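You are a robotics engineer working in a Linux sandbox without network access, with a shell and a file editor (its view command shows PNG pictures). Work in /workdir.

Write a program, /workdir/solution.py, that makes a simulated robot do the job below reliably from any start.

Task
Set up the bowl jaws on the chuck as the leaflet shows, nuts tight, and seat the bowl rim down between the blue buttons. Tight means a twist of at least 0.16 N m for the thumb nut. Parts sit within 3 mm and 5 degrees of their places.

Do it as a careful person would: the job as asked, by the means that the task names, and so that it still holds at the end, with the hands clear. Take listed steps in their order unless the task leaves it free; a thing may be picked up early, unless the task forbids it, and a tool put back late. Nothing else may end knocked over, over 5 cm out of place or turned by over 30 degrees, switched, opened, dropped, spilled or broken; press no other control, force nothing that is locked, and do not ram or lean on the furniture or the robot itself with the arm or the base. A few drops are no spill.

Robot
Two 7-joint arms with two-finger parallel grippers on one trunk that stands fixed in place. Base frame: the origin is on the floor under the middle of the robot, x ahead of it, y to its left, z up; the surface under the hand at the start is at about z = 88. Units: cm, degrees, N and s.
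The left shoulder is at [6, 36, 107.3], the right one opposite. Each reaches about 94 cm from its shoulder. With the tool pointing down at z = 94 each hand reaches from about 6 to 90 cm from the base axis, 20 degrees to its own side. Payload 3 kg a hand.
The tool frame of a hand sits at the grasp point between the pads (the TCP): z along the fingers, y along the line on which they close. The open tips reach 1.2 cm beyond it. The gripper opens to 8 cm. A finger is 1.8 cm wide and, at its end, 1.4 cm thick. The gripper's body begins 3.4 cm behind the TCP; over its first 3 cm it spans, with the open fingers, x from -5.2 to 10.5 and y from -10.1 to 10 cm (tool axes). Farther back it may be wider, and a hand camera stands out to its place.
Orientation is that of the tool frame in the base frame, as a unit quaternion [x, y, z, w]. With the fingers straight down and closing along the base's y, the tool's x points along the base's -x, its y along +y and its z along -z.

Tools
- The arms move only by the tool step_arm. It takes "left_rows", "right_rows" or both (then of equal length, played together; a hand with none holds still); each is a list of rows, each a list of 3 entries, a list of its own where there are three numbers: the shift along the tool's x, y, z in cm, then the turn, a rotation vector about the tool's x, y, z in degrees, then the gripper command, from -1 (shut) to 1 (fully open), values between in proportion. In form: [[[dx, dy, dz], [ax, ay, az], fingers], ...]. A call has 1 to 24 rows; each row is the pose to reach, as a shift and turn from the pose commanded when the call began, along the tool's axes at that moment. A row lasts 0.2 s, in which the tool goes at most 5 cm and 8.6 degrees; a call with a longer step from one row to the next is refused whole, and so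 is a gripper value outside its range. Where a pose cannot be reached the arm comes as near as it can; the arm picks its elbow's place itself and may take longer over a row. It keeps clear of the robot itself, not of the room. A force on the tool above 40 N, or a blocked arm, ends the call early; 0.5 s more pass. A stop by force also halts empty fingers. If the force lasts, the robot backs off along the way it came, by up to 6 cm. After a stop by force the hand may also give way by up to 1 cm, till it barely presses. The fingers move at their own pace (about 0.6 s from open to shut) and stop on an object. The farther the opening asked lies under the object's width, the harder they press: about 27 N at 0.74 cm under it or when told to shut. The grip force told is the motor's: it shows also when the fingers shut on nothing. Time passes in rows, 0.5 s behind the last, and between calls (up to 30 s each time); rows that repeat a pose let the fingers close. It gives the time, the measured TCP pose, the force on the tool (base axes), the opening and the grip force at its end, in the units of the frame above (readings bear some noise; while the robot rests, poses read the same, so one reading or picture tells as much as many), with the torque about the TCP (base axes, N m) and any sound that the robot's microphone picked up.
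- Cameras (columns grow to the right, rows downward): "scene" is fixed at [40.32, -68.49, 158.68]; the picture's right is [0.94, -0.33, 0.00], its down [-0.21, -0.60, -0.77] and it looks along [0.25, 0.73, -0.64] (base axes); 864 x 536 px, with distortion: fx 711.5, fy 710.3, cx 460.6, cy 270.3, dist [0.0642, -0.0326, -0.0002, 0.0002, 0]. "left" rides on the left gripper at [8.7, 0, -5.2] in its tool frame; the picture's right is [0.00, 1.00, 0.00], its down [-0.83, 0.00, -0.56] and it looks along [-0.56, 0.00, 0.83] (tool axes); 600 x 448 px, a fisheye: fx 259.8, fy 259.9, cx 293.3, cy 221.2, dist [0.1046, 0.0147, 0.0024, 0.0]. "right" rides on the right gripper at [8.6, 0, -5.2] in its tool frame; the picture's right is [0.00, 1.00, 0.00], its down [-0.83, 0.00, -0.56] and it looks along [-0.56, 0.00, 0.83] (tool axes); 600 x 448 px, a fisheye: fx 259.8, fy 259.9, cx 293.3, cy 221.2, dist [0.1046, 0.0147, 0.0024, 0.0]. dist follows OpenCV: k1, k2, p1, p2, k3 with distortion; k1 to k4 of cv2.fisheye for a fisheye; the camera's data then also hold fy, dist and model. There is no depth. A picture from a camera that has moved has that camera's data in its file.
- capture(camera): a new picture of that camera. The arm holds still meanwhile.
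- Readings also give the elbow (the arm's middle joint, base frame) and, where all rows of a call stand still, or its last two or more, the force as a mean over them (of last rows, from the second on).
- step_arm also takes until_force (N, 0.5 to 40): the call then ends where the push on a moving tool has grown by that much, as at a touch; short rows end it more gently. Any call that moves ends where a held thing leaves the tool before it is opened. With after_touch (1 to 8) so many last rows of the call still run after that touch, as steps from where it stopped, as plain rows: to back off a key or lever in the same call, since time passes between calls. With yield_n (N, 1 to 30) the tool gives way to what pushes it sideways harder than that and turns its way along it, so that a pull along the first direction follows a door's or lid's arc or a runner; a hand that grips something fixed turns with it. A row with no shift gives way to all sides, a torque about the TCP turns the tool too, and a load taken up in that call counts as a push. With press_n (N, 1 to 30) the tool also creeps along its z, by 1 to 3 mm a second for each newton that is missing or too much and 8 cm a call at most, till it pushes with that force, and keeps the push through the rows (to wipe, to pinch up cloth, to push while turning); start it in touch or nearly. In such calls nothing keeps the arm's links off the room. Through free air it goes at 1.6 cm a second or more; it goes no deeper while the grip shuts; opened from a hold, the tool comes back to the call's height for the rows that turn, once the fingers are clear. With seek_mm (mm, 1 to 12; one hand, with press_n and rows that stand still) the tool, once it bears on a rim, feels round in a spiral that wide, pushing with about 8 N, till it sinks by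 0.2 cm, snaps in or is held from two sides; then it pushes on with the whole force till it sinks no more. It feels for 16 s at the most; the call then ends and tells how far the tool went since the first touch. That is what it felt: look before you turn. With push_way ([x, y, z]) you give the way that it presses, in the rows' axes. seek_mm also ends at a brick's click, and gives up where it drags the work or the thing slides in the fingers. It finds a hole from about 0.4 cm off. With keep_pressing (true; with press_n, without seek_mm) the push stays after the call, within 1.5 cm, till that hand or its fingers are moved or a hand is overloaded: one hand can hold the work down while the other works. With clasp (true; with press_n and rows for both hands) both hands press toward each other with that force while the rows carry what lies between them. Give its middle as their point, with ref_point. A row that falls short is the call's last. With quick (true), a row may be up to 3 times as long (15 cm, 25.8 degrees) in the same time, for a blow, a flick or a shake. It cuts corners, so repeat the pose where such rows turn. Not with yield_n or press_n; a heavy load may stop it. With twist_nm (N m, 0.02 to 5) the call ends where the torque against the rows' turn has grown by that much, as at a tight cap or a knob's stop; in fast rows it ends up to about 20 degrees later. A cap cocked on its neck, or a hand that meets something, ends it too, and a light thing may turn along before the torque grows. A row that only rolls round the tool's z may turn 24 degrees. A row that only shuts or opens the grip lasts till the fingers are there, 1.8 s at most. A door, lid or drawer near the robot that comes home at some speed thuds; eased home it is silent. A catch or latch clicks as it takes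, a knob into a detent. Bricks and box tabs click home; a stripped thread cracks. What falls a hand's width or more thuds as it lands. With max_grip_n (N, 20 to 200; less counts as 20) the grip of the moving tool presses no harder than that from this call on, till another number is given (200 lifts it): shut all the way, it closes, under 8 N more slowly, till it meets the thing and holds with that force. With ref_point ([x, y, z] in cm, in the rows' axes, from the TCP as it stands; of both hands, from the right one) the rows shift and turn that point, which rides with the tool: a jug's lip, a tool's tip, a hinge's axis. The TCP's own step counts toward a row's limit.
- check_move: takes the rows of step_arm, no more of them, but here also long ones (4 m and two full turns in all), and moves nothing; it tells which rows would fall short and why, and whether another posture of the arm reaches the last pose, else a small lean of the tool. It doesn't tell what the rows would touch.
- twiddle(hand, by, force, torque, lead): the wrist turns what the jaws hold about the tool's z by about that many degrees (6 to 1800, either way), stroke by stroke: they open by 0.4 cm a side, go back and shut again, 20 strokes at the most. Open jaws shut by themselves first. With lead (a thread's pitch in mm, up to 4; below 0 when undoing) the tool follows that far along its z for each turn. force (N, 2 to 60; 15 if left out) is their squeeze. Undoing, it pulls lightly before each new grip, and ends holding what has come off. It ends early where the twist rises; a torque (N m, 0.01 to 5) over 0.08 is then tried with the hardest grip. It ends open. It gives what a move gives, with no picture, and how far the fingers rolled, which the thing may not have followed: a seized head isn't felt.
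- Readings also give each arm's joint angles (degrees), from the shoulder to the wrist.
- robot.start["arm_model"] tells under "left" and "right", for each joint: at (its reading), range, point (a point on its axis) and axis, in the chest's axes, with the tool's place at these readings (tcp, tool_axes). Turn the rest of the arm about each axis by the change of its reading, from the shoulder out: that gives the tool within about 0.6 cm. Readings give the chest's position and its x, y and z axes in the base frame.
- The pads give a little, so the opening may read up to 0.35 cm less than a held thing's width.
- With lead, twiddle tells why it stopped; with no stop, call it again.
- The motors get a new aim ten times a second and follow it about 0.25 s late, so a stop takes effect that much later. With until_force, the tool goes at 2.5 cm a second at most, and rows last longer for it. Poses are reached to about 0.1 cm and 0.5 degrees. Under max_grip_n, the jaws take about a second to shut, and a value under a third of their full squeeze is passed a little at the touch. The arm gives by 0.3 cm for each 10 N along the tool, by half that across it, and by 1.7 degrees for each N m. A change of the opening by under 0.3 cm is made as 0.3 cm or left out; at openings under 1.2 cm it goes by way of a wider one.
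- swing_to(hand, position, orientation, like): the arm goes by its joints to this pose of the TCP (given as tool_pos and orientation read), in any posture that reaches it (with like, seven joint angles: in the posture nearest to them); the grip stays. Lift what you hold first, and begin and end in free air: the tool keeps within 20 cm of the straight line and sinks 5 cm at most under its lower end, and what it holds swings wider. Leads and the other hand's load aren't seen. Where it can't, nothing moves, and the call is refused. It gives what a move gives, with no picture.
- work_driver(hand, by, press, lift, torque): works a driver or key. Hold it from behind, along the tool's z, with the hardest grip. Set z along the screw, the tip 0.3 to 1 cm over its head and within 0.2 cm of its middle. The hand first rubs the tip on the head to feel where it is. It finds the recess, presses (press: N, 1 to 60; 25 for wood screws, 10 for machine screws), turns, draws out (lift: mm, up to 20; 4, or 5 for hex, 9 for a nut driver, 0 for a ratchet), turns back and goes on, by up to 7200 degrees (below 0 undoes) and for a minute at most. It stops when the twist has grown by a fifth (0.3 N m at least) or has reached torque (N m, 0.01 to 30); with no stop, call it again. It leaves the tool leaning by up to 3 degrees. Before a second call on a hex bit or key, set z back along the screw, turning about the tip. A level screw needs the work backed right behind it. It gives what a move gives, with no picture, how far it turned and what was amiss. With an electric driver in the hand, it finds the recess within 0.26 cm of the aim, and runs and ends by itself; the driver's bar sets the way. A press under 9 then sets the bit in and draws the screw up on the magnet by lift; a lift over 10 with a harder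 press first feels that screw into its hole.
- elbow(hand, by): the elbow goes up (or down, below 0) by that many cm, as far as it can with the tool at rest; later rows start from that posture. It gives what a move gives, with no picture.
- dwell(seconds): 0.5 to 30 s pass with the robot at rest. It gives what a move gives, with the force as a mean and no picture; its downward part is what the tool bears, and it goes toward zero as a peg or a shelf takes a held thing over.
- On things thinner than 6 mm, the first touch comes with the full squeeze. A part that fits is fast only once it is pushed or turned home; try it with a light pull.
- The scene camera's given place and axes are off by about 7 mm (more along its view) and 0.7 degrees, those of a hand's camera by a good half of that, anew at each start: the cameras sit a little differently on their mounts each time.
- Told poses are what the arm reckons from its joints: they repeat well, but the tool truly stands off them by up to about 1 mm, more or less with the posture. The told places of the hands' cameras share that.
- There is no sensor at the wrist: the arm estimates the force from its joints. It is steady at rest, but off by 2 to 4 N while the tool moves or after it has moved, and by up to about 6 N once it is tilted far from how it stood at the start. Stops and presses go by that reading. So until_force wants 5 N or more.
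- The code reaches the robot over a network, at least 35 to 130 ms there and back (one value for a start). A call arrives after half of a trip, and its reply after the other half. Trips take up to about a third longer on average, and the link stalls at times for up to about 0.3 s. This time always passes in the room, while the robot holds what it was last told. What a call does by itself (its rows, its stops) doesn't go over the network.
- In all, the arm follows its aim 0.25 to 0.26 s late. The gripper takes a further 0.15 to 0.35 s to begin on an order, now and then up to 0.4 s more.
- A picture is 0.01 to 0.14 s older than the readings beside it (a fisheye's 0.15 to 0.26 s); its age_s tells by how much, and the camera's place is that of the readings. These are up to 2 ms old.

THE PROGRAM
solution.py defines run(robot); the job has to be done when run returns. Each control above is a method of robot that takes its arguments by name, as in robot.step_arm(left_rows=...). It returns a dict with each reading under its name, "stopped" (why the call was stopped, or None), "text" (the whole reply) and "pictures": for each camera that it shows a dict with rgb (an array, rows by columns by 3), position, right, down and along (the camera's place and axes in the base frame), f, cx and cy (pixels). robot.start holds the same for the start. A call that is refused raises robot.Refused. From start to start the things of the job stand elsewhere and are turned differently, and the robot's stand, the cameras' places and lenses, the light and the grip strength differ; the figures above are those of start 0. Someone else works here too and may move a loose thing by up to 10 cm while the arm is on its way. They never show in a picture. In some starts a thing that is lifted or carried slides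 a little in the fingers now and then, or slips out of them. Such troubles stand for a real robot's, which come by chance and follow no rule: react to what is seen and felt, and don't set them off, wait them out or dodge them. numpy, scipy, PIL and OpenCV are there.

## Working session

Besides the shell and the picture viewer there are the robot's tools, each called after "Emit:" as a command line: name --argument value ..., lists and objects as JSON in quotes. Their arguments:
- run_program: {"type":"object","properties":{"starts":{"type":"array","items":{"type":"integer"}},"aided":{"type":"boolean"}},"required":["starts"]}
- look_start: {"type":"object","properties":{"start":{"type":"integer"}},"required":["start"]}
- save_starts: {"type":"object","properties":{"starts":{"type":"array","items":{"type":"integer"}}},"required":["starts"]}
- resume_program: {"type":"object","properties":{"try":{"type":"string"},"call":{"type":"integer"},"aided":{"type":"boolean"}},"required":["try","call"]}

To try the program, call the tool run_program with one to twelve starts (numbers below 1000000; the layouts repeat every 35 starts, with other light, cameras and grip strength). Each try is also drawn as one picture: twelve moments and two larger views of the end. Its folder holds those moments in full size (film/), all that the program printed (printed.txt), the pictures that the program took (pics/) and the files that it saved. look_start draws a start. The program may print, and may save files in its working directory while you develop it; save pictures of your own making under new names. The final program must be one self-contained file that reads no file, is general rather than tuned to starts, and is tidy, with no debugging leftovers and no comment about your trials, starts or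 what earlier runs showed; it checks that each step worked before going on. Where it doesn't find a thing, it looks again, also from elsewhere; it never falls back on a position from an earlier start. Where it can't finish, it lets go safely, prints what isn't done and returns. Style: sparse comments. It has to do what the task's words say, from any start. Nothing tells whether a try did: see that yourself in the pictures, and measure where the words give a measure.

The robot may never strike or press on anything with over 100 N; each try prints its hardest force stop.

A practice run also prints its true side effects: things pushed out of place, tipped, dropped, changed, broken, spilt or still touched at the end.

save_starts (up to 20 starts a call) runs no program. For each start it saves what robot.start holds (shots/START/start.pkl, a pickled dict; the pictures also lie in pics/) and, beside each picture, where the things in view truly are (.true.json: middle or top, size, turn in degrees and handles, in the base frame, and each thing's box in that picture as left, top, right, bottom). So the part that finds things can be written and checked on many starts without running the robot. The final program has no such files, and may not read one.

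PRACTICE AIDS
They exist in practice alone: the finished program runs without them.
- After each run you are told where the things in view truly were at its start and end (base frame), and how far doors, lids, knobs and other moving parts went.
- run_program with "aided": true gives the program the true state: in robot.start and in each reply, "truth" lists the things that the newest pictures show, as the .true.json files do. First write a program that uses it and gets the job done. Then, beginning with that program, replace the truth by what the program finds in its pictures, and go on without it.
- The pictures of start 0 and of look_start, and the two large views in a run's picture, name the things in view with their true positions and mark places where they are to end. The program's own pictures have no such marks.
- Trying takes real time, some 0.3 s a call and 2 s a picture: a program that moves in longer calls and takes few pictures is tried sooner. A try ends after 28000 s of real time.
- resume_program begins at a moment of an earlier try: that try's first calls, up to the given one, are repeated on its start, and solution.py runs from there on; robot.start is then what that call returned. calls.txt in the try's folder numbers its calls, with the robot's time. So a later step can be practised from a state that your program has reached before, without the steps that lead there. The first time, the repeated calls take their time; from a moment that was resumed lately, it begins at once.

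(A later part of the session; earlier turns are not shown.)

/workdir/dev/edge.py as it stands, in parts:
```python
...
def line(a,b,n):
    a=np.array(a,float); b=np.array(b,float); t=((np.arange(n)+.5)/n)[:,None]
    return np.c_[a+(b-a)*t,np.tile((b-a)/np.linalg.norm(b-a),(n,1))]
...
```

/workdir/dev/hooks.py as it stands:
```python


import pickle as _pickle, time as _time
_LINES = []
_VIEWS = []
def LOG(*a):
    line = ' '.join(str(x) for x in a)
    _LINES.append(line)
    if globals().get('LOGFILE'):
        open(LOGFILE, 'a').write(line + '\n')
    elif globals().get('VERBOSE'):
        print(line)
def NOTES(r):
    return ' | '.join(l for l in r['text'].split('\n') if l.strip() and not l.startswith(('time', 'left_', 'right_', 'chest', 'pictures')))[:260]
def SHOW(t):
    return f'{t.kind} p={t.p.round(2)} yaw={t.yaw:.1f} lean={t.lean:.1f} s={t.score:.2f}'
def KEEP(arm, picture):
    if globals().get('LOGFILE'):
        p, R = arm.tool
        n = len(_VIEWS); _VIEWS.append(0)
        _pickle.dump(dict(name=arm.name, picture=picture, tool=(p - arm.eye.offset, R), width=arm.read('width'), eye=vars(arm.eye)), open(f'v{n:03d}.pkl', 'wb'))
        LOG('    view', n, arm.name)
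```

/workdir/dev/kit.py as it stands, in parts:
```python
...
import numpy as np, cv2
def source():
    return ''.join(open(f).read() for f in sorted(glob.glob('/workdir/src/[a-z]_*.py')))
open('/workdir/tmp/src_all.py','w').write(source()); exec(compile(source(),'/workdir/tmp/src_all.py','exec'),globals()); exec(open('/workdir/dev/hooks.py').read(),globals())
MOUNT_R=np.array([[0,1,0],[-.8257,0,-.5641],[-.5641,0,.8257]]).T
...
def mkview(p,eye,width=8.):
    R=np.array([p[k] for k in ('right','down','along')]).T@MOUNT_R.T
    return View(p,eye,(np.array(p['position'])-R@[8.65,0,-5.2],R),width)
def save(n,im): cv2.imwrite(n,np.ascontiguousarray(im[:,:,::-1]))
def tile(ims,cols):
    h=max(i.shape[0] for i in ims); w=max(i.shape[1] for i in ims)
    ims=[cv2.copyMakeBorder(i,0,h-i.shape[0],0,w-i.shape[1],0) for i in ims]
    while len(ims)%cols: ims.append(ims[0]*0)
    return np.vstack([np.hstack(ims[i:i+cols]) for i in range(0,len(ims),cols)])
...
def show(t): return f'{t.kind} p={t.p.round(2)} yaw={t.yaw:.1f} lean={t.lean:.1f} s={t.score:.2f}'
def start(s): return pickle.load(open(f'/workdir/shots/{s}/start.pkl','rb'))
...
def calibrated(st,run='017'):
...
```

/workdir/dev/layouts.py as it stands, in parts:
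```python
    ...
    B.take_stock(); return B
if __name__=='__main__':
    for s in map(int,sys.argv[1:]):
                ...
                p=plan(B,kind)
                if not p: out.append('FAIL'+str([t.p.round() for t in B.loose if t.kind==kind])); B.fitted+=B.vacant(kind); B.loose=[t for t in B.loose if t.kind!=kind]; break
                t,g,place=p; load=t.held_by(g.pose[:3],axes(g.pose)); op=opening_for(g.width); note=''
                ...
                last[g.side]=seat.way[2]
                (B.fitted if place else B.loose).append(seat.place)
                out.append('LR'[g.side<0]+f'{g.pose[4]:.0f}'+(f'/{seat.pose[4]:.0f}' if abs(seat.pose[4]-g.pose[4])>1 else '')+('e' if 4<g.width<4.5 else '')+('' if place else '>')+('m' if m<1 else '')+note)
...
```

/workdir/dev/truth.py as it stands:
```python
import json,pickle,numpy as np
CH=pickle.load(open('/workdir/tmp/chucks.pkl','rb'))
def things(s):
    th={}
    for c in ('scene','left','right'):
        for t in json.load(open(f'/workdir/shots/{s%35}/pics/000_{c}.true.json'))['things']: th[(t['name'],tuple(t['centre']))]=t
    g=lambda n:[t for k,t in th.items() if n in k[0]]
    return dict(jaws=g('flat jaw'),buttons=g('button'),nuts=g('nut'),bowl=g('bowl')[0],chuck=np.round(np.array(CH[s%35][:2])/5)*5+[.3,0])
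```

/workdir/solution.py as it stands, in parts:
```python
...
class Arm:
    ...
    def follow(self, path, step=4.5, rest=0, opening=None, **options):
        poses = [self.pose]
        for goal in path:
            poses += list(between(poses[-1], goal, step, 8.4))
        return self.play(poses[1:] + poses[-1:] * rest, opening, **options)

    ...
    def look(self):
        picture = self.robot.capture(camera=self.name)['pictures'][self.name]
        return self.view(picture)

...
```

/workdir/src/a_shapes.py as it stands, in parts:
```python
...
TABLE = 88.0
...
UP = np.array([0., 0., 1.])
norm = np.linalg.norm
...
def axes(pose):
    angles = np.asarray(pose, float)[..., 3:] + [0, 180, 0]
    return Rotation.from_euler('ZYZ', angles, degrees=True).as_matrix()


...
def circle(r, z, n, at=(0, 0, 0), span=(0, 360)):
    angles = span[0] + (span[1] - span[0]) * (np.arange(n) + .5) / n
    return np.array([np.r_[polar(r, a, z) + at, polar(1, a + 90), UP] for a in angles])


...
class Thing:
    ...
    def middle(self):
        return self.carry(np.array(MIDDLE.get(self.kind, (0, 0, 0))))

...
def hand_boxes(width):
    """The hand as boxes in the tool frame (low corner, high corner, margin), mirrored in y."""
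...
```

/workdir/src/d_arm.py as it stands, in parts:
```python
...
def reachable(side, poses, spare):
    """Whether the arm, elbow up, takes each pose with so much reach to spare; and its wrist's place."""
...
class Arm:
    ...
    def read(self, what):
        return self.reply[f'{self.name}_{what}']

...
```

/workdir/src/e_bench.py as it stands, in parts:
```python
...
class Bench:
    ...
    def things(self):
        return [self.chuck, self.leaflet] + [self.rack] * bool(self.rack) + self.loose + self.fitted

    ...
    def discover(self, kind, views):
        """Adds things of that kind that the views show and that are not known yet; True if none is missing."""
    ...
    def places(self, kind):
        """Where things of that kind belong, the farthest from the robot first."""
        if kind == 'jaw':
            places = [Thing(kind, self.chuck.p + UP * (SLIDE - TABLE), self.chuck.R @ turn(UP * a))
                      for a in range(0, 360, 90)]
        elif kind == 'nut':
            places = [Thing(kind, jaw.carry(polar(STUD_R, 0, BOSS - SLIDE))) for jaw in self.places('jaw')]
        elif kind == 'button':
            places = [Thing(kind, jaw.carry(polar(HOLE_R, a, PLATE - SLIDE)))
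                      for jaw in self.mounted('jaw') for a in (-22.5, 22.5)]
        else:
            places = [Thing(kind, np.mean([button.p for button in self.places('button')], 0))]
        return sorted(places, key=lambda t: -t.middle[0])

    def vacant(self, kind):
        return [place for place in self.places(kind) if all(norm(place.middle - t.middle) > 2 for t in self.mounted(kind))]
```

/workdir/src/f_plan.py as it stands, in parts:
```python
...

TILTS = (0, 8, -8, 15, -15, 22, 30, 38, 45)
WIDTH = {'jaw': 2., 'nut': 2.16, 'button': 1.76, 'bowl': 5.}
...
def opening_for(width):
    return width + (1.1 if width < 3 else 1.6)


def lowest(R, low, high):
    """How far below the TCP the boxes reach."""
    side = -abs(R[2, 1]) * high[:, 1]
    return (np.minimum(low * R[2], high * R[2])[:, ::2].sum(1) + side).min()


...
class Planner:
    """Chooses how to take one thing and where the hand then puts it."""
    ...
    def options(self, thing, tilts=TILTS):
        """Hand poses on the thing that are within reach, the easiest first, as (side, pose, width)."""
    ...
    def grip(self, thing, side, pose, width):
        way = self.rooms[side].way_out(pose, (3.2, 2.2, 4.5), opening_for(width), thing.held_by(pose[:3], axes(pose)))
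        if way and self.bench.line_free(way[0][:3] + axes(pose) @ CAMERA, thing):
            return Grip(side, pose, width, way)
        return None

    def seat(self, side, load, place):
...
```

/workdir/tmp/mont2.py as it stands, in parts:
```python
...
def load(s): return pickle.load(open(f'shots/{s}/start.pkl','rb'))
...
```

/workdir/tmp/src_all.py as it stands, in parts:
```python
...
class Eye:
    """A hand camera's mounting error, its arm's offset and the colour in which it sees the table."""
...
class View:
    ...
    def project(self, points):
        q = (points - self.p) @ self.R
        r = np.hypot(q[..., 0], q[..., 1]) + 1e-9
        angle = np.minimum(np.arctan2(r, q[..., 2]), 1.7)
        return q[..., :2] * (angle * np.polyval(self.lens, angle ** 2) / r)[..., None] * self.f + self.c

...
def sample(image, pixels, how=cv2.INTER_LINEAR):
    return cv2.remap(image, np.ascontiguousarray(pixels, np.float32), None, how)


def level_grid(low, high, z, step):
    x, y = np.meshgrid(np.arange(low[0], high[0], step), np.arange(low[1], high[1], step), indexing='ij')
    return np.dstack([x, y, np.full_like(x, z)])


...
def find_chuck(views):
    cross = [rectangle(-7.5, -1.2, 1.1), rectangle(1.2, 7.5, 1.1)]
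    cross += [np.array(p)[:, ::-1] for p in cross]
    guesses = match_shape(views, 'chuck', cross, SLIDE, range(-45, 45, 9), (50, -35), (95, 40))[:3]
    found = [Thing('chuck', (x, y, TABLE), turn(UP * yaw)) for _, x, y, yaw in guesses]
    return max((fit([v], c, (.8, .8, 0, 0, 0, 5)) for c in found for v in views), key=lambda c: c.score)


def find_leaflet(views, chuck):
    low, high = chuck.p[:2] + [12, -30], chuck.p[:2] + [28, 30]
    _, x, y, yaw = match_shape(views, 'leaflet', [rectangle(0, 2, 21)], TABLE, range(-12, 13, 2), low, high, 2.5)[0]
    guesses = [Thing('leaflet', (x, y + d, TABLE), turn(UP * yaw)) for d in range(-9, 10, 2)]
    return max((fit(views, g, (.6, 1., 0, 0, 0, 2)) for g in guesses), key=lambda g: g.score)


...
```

```bash
cd /workdir && python - <<'E'
s=open('src/f_plan.py').read()
s=s.replace("TILTS = (0, 8, -8, 15, -15, 22, 30, 38, 45)","TILTS = (0, 8, -8, 15, -15, 22, 30, 38, 45, 52, 60)")
open('src/f_plan.py','w').write(s)
s=open('src/e_bench.py').read()
s=s.replace('''"""Where things of that kind belong, the farthest from the robot first."""''','''"""Where things of that kind belong, in the order that leaves the most room for the rest."""''')
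s=s.replace('''        return sorted(places, key=lambda t: -t.middle[0])
''','''        rest = [t.p for t in self.loose if t.kind == kind == 'button'] or [UP]
        return sorted(places, key=lambda t: -norm(t.middle - min(rest, key=self.from_chuck)))
''')
open('src/e_bench.py','w').write(s)
s=open('dev/layouts.py').read()
s=s.replace("                (B.fitted if place","                if not seat.place: out.append('TOPPLE'+str(t.p.round())); B.fitted.append(B.vacant(kind)[0]); continue\n                (B.fitted if place")
s=s.replace("if not p: out","if not p: pickle.dump((B,kind),open(f'/workdir/tmp/fail{s}{kind}.pkl','wb')); out")
open('dev/layouts.py','w').write(s)
E
cat > dev/why.py <<'E'
import sys; sys.path.insert(0,'/workdir/dev')
from kit import *
from layouts import *
from collections import Counter
def why(B,t,side,pose,op):
    fine,w=reachable(side,pose,.9)
    if not fine[0]: return 'reach'
    out=[]
    if w[0,2]<TABLE+8: out.append('wristlow')
    R=axes(pose)
    for o in B.things():
        if o is t: continue
        if norm(o.cloud-w[0],axis=1).min()<8: out.append('wrist:'+o.kind)
        P=(o.cloud-pose[:3])@R; P[:,1]=abs(P[:,1])
        for i,(a,b,m) in enumerate(hand_boxes(op)):
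            m=m+.1*(m>.2)
            if ((P>np.array(a)-m)&(P<np.array(b)+m)).all(1).any(): out.append(f'{i}:{o.kind}')
    for i,(a,b,m) in enumerate(hand_boxes(op)):
        m=m+.1*(m>.2)
        if pose[2]+lowest(R,np.array([a])-m,np.array([b])+m)<TABLE: out.append(f'{i}:table')
    return ','.join(sorted(set(out)))
def report(B,kind,n=14):
  for t in B.loose:
    if t.kind!=kind: continue
    print(show(t),'chuck',B.chuck.p[:2],'leaf',B.leaflet.p[:2].round(),'others',[(o.kind[:2],o.p[:2].round().tolist()) for o in B.loose if o is not t and norm(o.p-t.p)<16]); P=Planner(B,t,.1); L=[]
    for side,pose,width in P.options(t):
        r=why(B,t,side,pose,opening_for(width)) or ('OK' if P.grip(t,side,pose,width) else 'noway')
        L.append((r.count(',')+(r not in('OK','noway')),f"{'LR'[side<0]}{pose[3]:.0f}/{pose[4]:.0f}={r}"))
    print('  ',len(L),' '.join(x for _,x in sorted(L,key=lambda x:x[0])[:n]))
if __name__=='__main__':
  for a in sys.argv[1:]:
    B,kind=pickle.load(open(f'/workdir/tmp/fail{a}.pkl','rb')); print(a); report(B,kind)
E
sed -i "s/^def source():/import __main__\ndef source():/" dev/kit.py
(python dev/layouts.py $(seq 2 2 34) > tmp/l0.txt 2>&1 &  python dev/layouts.py 9 11 15 19 23 27 29 31 > tmp/l1.txt 2>&1; wait); sort -n tmp/l0.txt tmp/l1.txt | cut -c1-200 | grep -E 'FAIL|TOPP|!|Err|line'; python dev/why.py $(ls tmp/fail* | sed 's/tmp.fail//;s/.pkl//') | cut -c1-420
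```

```text
2 | L0 L0 L0 L-15e> L0 | L0 R0 R0 R-8> L0 | L0 L0 L0 L-8 R-15 L38 L22> L-8/82 FAIL[array([63.,  1., 90.])] | R8 34s
6 | L8 L0 L-8e> L0 L22e> L0 | R0/-2 R0 R-8> L0 FAIL[array([ 84., -33.,  88.])] | L-15 R15 L-15 R0 R8 R0 R0 TOPPLE[ 69. -10.  90.] | R-15 17s
8 | L0 L0 L0 L-8 | L0 R0 R0 R-8> L0 | L0 L0 L8 L0 L0 L38 L38 FAIL[array([60.,  4., 90.])] | R-8 7s
9 | L0 L0 L0 L15 | R0/-2 R0 R0 FAIL[array([ 93., -32.,  88.])] | L-8 L0 L0 L8 R0 R-15 L38 FAIL[array([ 54., -25.,  89.])] | R8 16s
10 | L0 L0 L0 L-8e> L0 | L0 R0 R0 R0> L0 | L0 L0 L8 L0 R-8 L45 L38 FAIL[array([62.,  4., 90.])] | R-8 8s
11 | L22 R-8 L-8> R0 FAIL[array([90., 17., 88.])] | R0 R0 R0 FAIL[array([ 82., -38.,  88.])] | R15 R0 R15 R0 R0 R0 R0 R22m | R0 10s
15 | L0 L0 L30e> L0 FAIL[array([92., 58., 88.])] | L22> L0 L-15> L0 R30>m L0 R30>m L0 | L0 L-8 L0 L8 L0 L45 L-15 FAIL[array([69.,  5., 90.])] | L30 39s
16 | L0 L0 L0 L-15e> L0 | R0 R0 R0 FAIL[array([ 92., -35.,  88.])] | R8 R15 R0 R8 R0 R0 R0 L38 | R0 2s
18 | L0 L0 L0 L-15 | L0 R0/-4 R0/-2 FAIL[array([ 92., -18.,  88.])] | L0 L0 L0 L0 L0 L0 L0 L0 | L-15 1s
19 | L0 L0 L0 L30e> L0 | L0 R0/-2 R0 R0 | L0 L0 L0 L8 R0 R0 L38 FAIL[array([65., -6., 90.])] | R8 14s
20 | L0 L0 L0 L22e> L0 | R0/-2 R0 R0 FAIL[array([ 95., -29.,  88.])] | L-8 L-15 L0 L-8 L0 L0 L0 R0 | R-8 2s
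22 | L0 L0 L0 L0 | R0 R0 R0 R0 | L0 L-8 R0 R-8 R0 L45 L38 FAIL[array([62., -8., 90.])] | R0 10s
23 | R0 L0 L0 L30e> R0 | R0 R0 R0 R-15> R0 | R0 R8 R0 R-8 R-8 R45 L38 FAIL[array([ 63., -13.,  90.])] | R0 14s
27 | L0 L0 L0 L-15e> L0 | R0/-4 R0/-2 R30> L0 FAIL[array([ 94., -18.,  88.])] | L0 L0 L0 L0 L0 L0 L0 L-15 | L-8 7s
29 | L0 L0 L0 L0 | R0/-2 R0 R0 R30> L0 | L0 L-8 L0 L8 R0 R0 L38 FAIL[array([65., -6., 90.])] | R-8 14s
31 | L0 L0 L0 L-15e> L0 | R0/-2 R0 R0 R-15> L0 | L-8 L0 L0 L8 R0 R0 R-8 FAIL[array([ 64., -27.,  89.])] | R8 10s
10button
button p=[61.9  3.6 89.5] yaw=0.0 lean=0.0 s=0.00 chuck [70.57 10.  ] leaf [87.  1.] others []
   393 L-135/38=3:jaw L-150/38=3:jaw L-120/45=3:jaw L-135/45=3:jaw L-150/45=3:jaw L-165/45=3:jaw L-135/52=4:rack L-150/52=4:rack L-135/60=4:rack L-150/60=4:rack L-165/60=4:rack L30/-8=3:jaw,4:jaw R30/-8=3:jaw,4:jaw L-120/38=2:jaw,3:jaw
11jaw
jaw p=[89.86 16.67 88.  ] yaw=-96.0 lean=0.0 s=0.00 chuck [75.57 -5.  ] leaf [ 93. -21.] others []
   3 L-186/22=3:jaw L-186/30=3:jaw L-186/38=3:jaw
11nut
nut p=[ 81.5 -37.8  88. ] yaw=0.0 lean=0.0 s=0.00 chuck [75.57 -5.  ] leaf [ 93. -21.] others [('bu', [68.0, -35.0]), ('bo', [81.0, -26.0])]
   154 R75/0=OK R90/0=OK R105/0=OK R45/-8=OK R60/-8=OK R75/-8=OK R-45/8=OK R90/-8=OK R-60/8=OK R105/-8=OK R120/-8=OK R135/-8=OK R45/-15=OK R60/-15=OK
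15button
button p=[68.7  4.9 89.5] yaw=0.0 lean=0.0 s=0.00 chuck [75.57 15.  ] leaf [93.  2.] others []
   343 L-120/38=noway L-135/38=noway L-105/45=noway L-120/45=noway L-135/45=noway L-150/45=noway L-105/38=3:jaw L-150/38=3:jaw L-90/45=3:jaw R-90/45=3:jaw L-105/52=4:rack L-120/52=4:rack L-135/52=4:rack L-150/52=4:rack
15jaw
jaw p=[92.21 57.7  88.  ] yaw=-91.0 lean=0.0 s=0.00 chuck [75.57 15.  ] leaf [93.  2.] others []
   0 
16nut
nut p=[ 91.83 -35.32  88.  ] yaw=0.0 lean=0.0 s=0.00 chuck [70.57  0.  ] leaf [ 87. -11.] others []
   19 R-120/60=4:table R180/22=2:leaflet,3:leaflet,4:leaflet R195/22=1:leaflet,2:leaflet,3:leaflet R165/30=2:leaflet,3:leaflet,4:leaflet R180/30=2:leaflet,3:leaflet,4:leaflet R150/38=2:leaflet,3:leaflet,4:leaflet R165/38=2:leaflet,3:leaflet,4:leaflet R135/45=2:leaflet,3:leaflet,4:leaflet R150/45=2:leaflet,3:leaflet,4:leaflet R150/22=2:leaflet,3:leaflet,4:leaflet,8:leaflet R165/22=2:leaflet,3:leaflet,4:leaflet,8:leafl
18nut
nut p=[ 92.08 -17.84  88.  ] yaw=0.0 lean=0.0 s=0.00 chuck [70.57 15.  ] leaf [88.  7.] others []
   13 R195/38=1:leaflet R-120/60=4:table R-120/52=4:table,5:leaflet R180/30=1:leaflet,2:leaflet,3:leaflet R195/30=1:leaflet,2:leaflet,3:leaflet R180/38=1:leaflet,2:leaflet,3:leaflet R150/45=2:leaflet,3:leaflet,4:leaflet R165/38=1:leaflet,2:leaflet,3:leaflet,4:leaflet R165/45=1:leaflet,2:leaflet,3:leaflet,4:leaflet R150/52=2:leaflet,3:leaflet,4:bowl,4:leaflet,4:table,8:bowl R150/60=2:leaflet,3:leaflet,4:bowl,4:leaflet
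19button
button p=[64.6 -6.2 89.5] yaw=0.0 lean=0.0 s=0.00 chuck [70.57  5.  ] leaf [87. -3.] others []
   376 L-105/38=noway L-120/38=noway L-135/38=noway R-105/38=noway L-120/45=noway L-135/45=noway R-90/45=noway L-150/38=3:jaw R-90/38=3:jaw L-105/45=3:bowl L-150/45=3:jaw R-105/45=3:bowl L-135/52=4:rack L-150/52=4:rack
20nut
nut p=[ 95.1  -28.78  88.  ] yaw=0.0 lean=0.0 s=0.00 chuck [70.57  5.  ] leaf [87. -1.] others []
   6 R180/38=3:leaflet R165/38=3:leaflet,8:leaflet R165/45=3:leaflet,8:leaflet R165/52=3:leaflet,4:table R150/52=3:leaflet,4:leaflet,4:table,8:leaflet R150/60=3:leaflet,4:leaflet,4:table,8:leaflet
22button
button p=[62.5 -8.5 89.5] yaw=0.0 lean=0.0 s=0.00 chuck [70.57  0.  ] leaf [88. -7.] others []
   387 L-135/38=noway L-135/45=noway L-120/45=2:bowl L-150/45=5:button L-165/45=3:jaw L-135/52=4:rack L-150/52=4:rack L-135/60=4:rack L-150/60=4:rack L-165/60=4:rack L-120/38=3:jaw,5:button L-150/38=3:jaw,5:button L-180/45=2:jaw,3:jaw R180/45=2:jaw,3:jaw
23button
button p=[ 63.2 -12.8  89.5] yaw=0.0 lean=0.0 s=0.00 chuck [70.57 -5.  ] leaf [ 87. -16.] others [('bo', [76.0, -21.0])]
   368 L-135/38=3:jaw L-150/38=3:jaw L-135/45=3:jaw L-150/45=3:jaw L-135/52=4:rack L-150/52=4:rack L-135/60=4:rack L-150/60=4:rack L-165/60=4:rack L-165/38=2:jaw,3:jaw L-165/45=2:jaw,3:jaw L-180/45=3:button,3:jaw L-165/52=3:jaw,4:rack L-180/52=3:jaw,4:rack
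27nut
nut p=[ 94.02 -18.35  88.  ] yaw=0.0 lean=0.0 s=0.00 chuck [70.57 15.  ] leaf [87.  7.] others []
   6 R180/38=2:leaflet,3:leaflet R195/38=2:leaflet,3:leaflet R165/45=3:leaflet,4:leaflet R180/45=2:leaflet,3:leaflet R165/52=3:leaflet,4:leaflet,4:table R165/60=3:leaflet,4:leaflet,4:table,8:bowl
29button
button p=[65.2 -6.5 89.5] yaw=0.0 lean=0.0 s=0.00 chuck [70.57  5.  ] leaf [88. -4.] others [('bo', [77.0, -17.0])]
   373 L-135/38=noway L-135/45=noway L-150/38=3:jaw L-150/45=3:jaw R-75/45=3:jaw L-135/52=4:rack L-150/52=4:rack L-150/60=4:rack R60/0=3:jaw,4:jaw R75/0=3:jaw,4:jaw L60/0=3:jaw,4:jaw L75/0=3:jaw,4:jaw R60/-8=3:jaw,4:jaw L60/-8=3:jaw,4:jaw
2button
button p=[63.3  0.6 89.5] yaw=0.0 lean=0.0 s=0.00 chuck [70.57 10.  ] leaf [87. -2.] others []
   387 L-120/38=noway L-135/38=noway L-105/45=noway L-120/45=noway L-135/45=noway L-150/45=noway L-150/38=3:jaw L-90/45=3:jaw L-165/45=3:jaw R-90/45=3:jaw L-105/52=4:rack L-120/52=4:rack L-135/52=4:rack L-150/52=4:rack
31button
button p=[ 64.15 -27.04  88.88] yaw=14.0 lean=90.0 s=0.00 chuck [70.57  5.  ] leaf [88. -2.] others [('bo', [77.0, -19.0])]
   14 R14/0=0:rack R14/8=0:rack R14/-8=0:rack R194/8=0:rack R14/15=0:rack R14/-15=0:rack R194/15=0:rack R194/0=0:rack,5:bowl R194/-8=0:rack,5:bowl R14/22=0:rack,4:bowl R14/30=0:rack,4:bowl R194/-15=0:rack,5:bowl,6:bowl R14/38=0:rack,3:bowl,4:bowl,8:bowl R14/45=0:rack,3:bowl,4:bowl,8:bowl
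6nut
nut p=[ 84.2 -32.6  88. ] yaw=0.0 lean=0.0 s=0.00 chuck [75.57  5.  ] leaf [94. -3.] others []
   121 R15/0=OK R30/0=OK R0/0=OK R45/0=OK R-15/0=OK R60/0=OK R-30/0=OK R75/0=OK R-45/0=OK R90/0=OK R-60/0=OK R105/0=OK R-75/0=OK R120/0=OK
8button
button p=[59.9  4.2 89.5] yaw=0.0 lean=0.0 s=0.00 chuck [70.57 10.  ] leaf [88. -1.] others []
   403 L-135/38=noway L-150/38=noway L-165/38=noway L-135/45=noway L-150/45=noway L-165/45=noway L-120/38=3:jaw L-180/38=3:jaw R180/38=3:jaw L-120/45=3:jaw L-180/45=3:jaw R180/45=3:jaw L-120/52=4:rack L-135/52=4:rack
9button
button p=[ 54.46 -25.12  88.88] yaw=168.0 lean=90.0 s=0.00 chuck [70.57  5.  ] leaf [87. -5.] others []
   29 L-12/0=0:rack R-12/0=0:rack L-192/0=0:rack R168/0=0:rack L-12/8=0:rack L-12/-8=0:rack R-12/8=0:rack R-12/-8=0:rack L-192/8=0:rack L-192/-8=0:rack R168/8=0:rack R168/-8=0:rack L-12/-15=0:rack R-12/15=0:rack
9nut
nut p=[ 92.91 -31.6   88.  ] yaw=0.0 lean=0.0 s=0.00 chuck [70.57  5.  ] leaf [87. -5.] others []
   14 R165/30=3:leaflet,8:leaflet R180/30=2:leaflet,3:leaflet R165/38=2:leaflet,3:leaflet R180/38=2:leaflet,3:leaflet R150/45=3:leaflet,4:leaflet R165/45=2:leaflet,3:leaflet R150/30=3:leaflet,4:leaflet,8:leaflet R150/38=3:leaflet,4:leaflet,8:leaflet R135/45=3:leaflet,4:leaflet,8:leaflet R150/52=3:leaflet,4:leaflet,4:table R165/52=2:leaflet,3:leaflet,4:table R135/52=3:leaflet,4:leaflet,4:table,8:leaflet R150/60=3:leaf
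```

```bash
cd /workdir && cat > tmp/a.py <<'E'
import sys; sys.path.insert(0,'/workdir/dev')
from kit import *
ims=[]
for s,cam,h in ((0,'scene','right'),(7,'scene','right'),(11,'scene','right')):
    S=start(s); p=S['pictures'][cam]; R=np.array([p[k] for k in ('right','down','along')]).T
    tp,tR=np.array(S[h+'_tool_pos']),Rotation.from_quat(S[h+'_orientation']).as_matrix()
    def pr(P):
        q=(P@tR.T+tp-p['position'])@R
        return cv2.projectPoints(q,np.zeros(3),np.zeros(3),np.array([[p['f'],0,p['cx']],[0,p['fy'],p['cy']],[0,0,1]]),np.array(p['dist']))[0][:,0]
    c=pr(np.array([[2.,0,-6]]))[0].astype(int); k=2.2; lo=np.clip(c-135,0,None); im=cv2.resize(p['rgb'][lo[1]:lo[1]+270,lo[0]:lo[0]+270],None,fx=k,fy=k,interpolation=cv2.INTER_CUBIC)
    for i,(a,b,m) in enumerate(hand_boxes(8.)):
        if i in (2,3,4,5):
            a=(a[0],-b[1],a[2]); C=np.array(list(itertools.product(*zip(a,b)))); U=((pr(C)-lo)*k).astype(int)
            for u,v in itertools.combinations(range(8),2):
                if bin(u^v).count('1')==1: cv2.line(im,tuple(U[u].tolist()),tuple(U[v].tolist()),[(0,255,0),(255,255,0),(0,255,255),(255,0,255)][i-2],1)
    ims.append(im)
save('tmp/s.png',tile(ims,3))
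D=calibrated(27); V=D['right']; c=find_chuck(D['left'][6:]); l=find_leaflet([D[h][i] for h in D for i in (0,1)],c); B=Bench(c,l); B.discover('nut',V); print(show(l),[show(t) for t in B.loose])
E
python tmp/a.py
```

```text
leaflet p=[87.35  6.26 88.  ] yaw=-0.2 lean=0.0 s=0.44 ['nut p=[ 65.08 -26.08  88.  ] yaw=0.0 lean=0.0 s=0.92', 'nut p=[ 71.33 -24.04  88.  ] yaw=0.0 lean=0.0 s=0.90', 'nut p=[ 79.31 -25.49  88.  ] yaw=0.0 lean=0.0 s=0.88', 'nut p=[ 94.49 -18.6   88.  ] yaw=0.0 lean=0.0 s=0.87']
```

View /workdir/tmp/s.png

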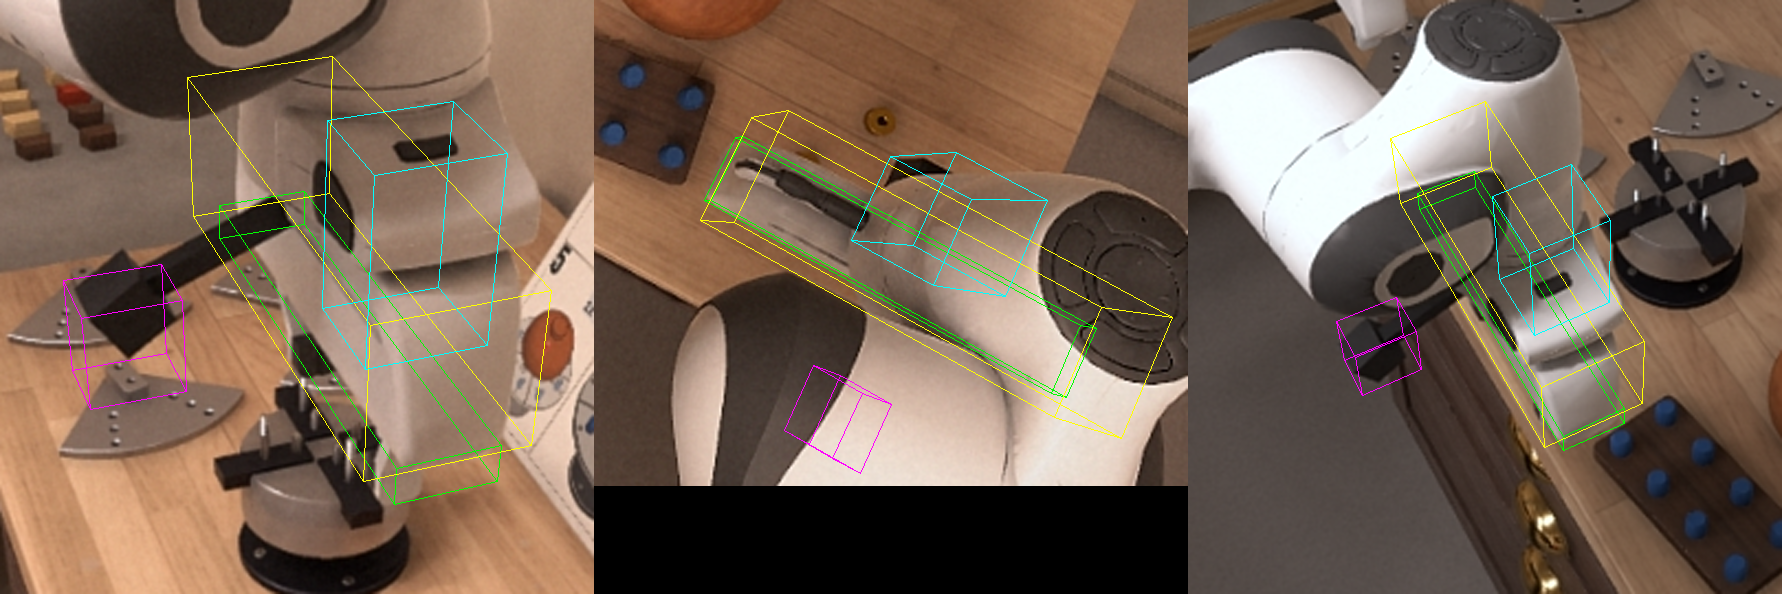

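```bash
cd /workdir && cat > dev/build.py <<'E'
import sys,glob
src=''.join(open(f).read() for f in sorted(glob.glob('/workdir/src/[a-z]_*.py')))
if sys.argv[1:]==['final']:
    src=''.join(l for l in src.splitlines(True) if not l.rstrip().endswith('# dev'))
else:
    src+=open('/workdir/dev/hooks.py').read()+"LOGFILE='log.txt'\n"+''.join(open(f).read() for f in sys.argv[1:])
compile(src,'solution.py','exec'); open('/workdir/solution.py','w').write(src); print(len(src.splitlines()),'lines')
E
cat > tmp/hand.py <<'E'
def run(robot):
    L,R=Arm(robot,'left'),Arm(robot,'right'); out=[]
    L.follow([[55,30,120,-90,0,0],[55,12,118,-90,-56,0]])
    for yaw,op in ((0,3),(45,3),(90,3),(135,3),(180,3),(-45,3),(-90,3)):
        R.follow([[55,-8,100,yaw,0,0]],opening=op); v=L.look(); out.append((v.picture,R.tool))
    _pickle.dump(out,open('hand.pkl','wb'))
E
python dev/build.py tmp/hand.py
```

```text
946 lines
```

Emit:
run_program --starts '[0]'

```text
start 0: the program ran to its end; ended at 26 s after 16 calls; force stops 0; side effects: none; picture: runs/018_start0/film.png
truly, at the start (base frame, cm): flat jaw middle [63.1, 45.2, 89.0], turned -90.0 degrees; flat jaw middle [63.0, 29.7, 89.0], turned -79.0 degrees; flat jaw middle [81.3, 43.7, 89.0], turned 93.0 degrees; flat jaw middle [82.1, 31.4, 89.0], turned -90.0 degrees; jaw button middle [56.0, -3.9, 90.0], turned 178.0 degrees; jaw button middle [55.9, -8.7, 90.0], turned 178.0 degrees; jaw button middle [55.7, -13.5, 90.0], turned 178.0 degrees; jaw button middle [55.6, -18.3, 90.0], turned 178.0 degrees; jaw button middle [60.8, -4.1, 90.0], turned 178.0 degrees; jaw button middle [60.7, -8.9, 90.0], turned 178.0 degrees; jaw button middle [60.5, -13.7, 90.0], turned 178.0 degrees; jaw button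 middle [60.4, -18.5, 90.0], turned 178.0 degrees; upturned cherry bowl middle [75.4, -10.3, 91.6], turned -176.0 degrees; thumb nut middle [62.1, -25.6, 88.6], turned -104.0 degrees; thumb nut middle [73.3, -30.3, 88.6], turned 177.0 degrees; thumb nut middle [78.6, -25.6, 88.6], turned 158.0 degrees
truly, at the end (base frame, cm): flat jaw middle [81.3, 43.7, 89.0], turned 93.0 degrees; flat jaw middle [82.1, 31.4, 89.0], turned -90.0 degrees; jaw button middle [56.0, -3.9, 90.0], turned 178.0 degrees; jaw button middle [55.9, -8.7, 90.0], turned 178.0 degrees; jaw button middle [55.7, -13.5, 90.0], turned 178.0 degrees; jaw button middle [55.6, -18.3, 90.0], turned 178.0 degrees; jaw button middle [60.8, -4.1, 90.0], turned 178.0 degrees; jaw button middle [60.7, -8.9, 90.0], turned 178.0 degrees; jaw button middle [60.5, -13.7, 90.0], turned 178.0 degrees; jaw button middle [60.4, -18.5, 90.0], turned 178.0 degrees; upturned cherry bowl middle [75.4, -10.3, 91.6], turned -176.0 degrees; thumb nut middle [62.1, -25.6, 88.6], turned -104.0 degrees; thumb nut middle [73.3, -30.3, 88.6], turned 177.0 degrees; thumb nut middle [78.6, -25.6, 88.6], turned 158.0 degrees; thumb nut middle [90.1, -22.7, 88.6], turned -178.0 degrees; button board middle [58.2, -11.2, 88.7], turned -92.0 degrees
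```

```bash
cd /workdir && cat > tmp/a.py <<'E'
import sys; sys.path.insert(0,'/workdir/dev')
from kit import *
H=pickle.load(open('runs/018_start0/hand.pkl','rb')); ims=[]
for k in (0,4,2,6):
    p,(tp,tR)=H[k]; v=mkview(p,Eye()); ax=0 if k in (0,4) else 1; S=16
    a,z=np.meshgrid(np.arange(-13*S,13*S)/S,np.arange(-30*S,3*S)/S); G=np.zeros(a.shape+(3,)); G[...,ax]=a; G[...,2]=z
    im=sample(p['rgb'],v.project(G@tR.T+tp),cv2.INTER_CUBIC)
    for i in range(-12,13,2):
        for j in range(-30,3,2): cv2.circle(im,((i+13)*S,(j+30)*S),2 if i%10==0 or j%10==0 else 1,(0,255,0),-1)
    cv2.putText(im,'xy'[ax]+str(k)+' cam '+str(((v.p-tp)@tR).round()),(3,14),0,.45,(255,255,0),1); ims.append(im)
save('tmp/s.png',np.vstack([tile(ims,4),cv2.resize(np.hstack([H[k][0]['rgb'][40:400,150:450] for k in (0,1,2,3,4,5)]),(1664,333))[::-1,::-1]]))
E
python tmp/a.py
```

```text
(no output)
```

View /workdir/tmp/s.png

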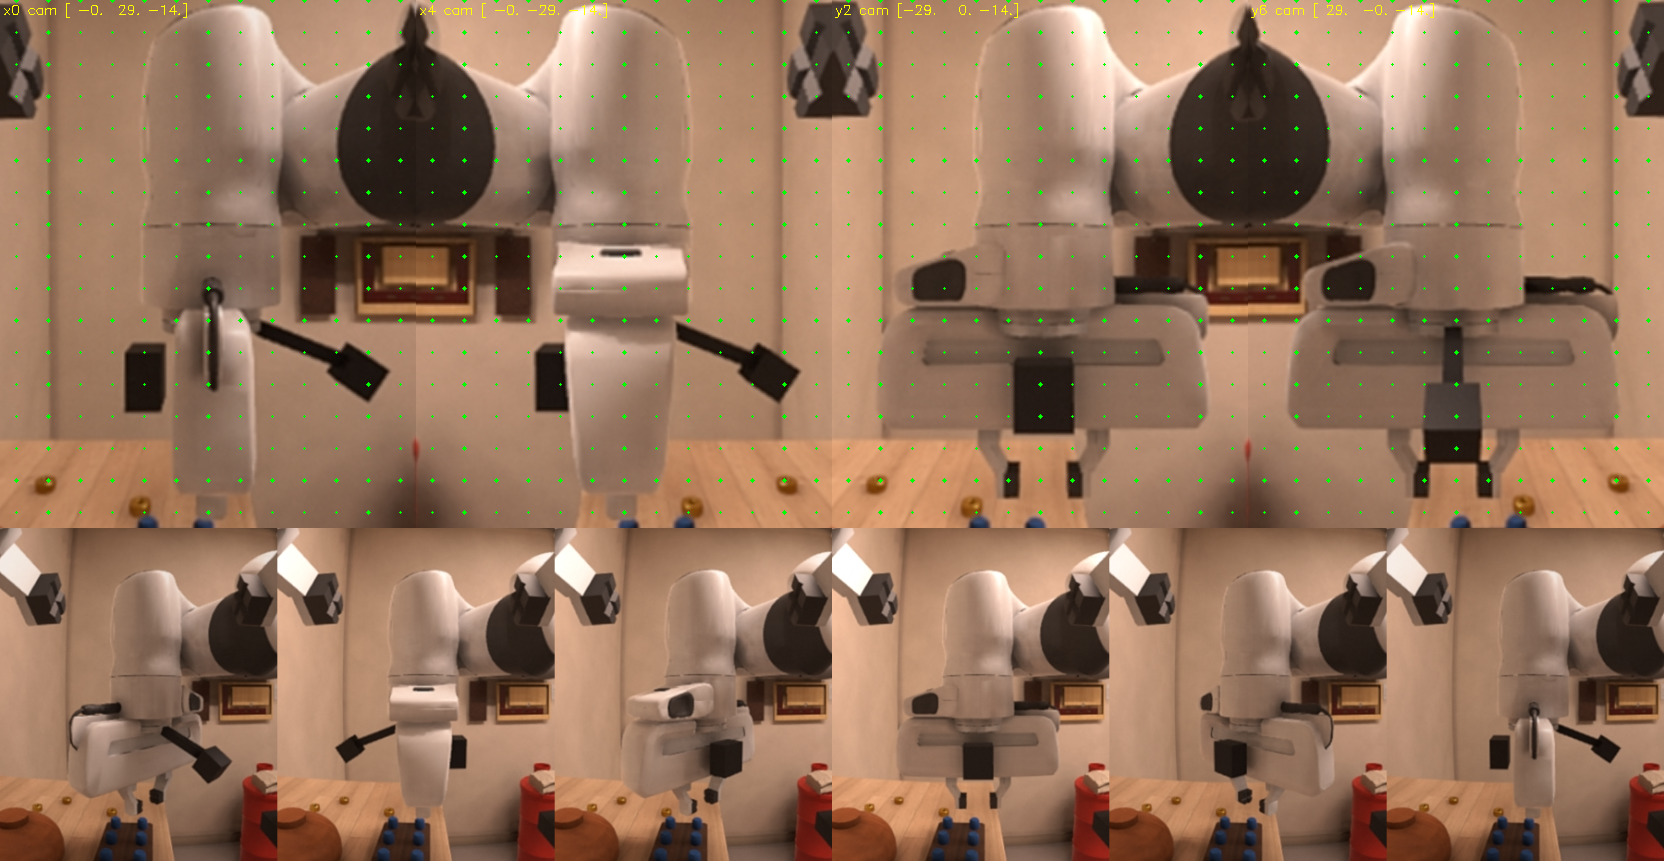

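```bash
cd /workdir && cat > tmp/a.py <<'E'
import sys; sys.path.insert(0,'/workdir/dev')
from kit import *
from truth import things
ims=[]
for s in (2,9,31):
    T=things(s); b=[t for t in T['buttons'] if t['tilt']>10][0]; print(s,b['centre'],b['yaw'],[t['centre'][:2] for t in T['buttons'] if t['tilt']<10])
    v=mkview(start(s)['pictures']['right'],Eye()); c=np.array(b['centre'])
    im=sample(v.picture['rgb'],v.project(level_grid(c-10,c+10,TABLE+1,.05)),cv2.INTER_CUBIC); ims.append(im)
save('tmp/s.png',tile(ims,3))
E
python tmp/a.py
```

```text
2 [65.0, -14.3, 88.9] -99.0 [[58.5, 1.2], [57.8, -3.5], [57.2, -8.3], [56.5, -13.1], [63.3, 0.6], [62.6, -4.2], [61.9, -9.0]]
9 [53.9, -25.0, 88.9] 168.0 [[58.7, -7.6], [57.6, -12.2], [56.5, -16.9], [63.4, -8.7], [62.3, -13.4], [61.1, -18.0], [60.0, -22.7]]
31 [64.7, -26.9, 88.9] -166.0 [[56.8, -10.3], [58.1, -15.0], [59.4, -19.6], [60.6, -24.2], [61.5, -9.1], [62.7, -13.7], [64.0, -18.3]]
```

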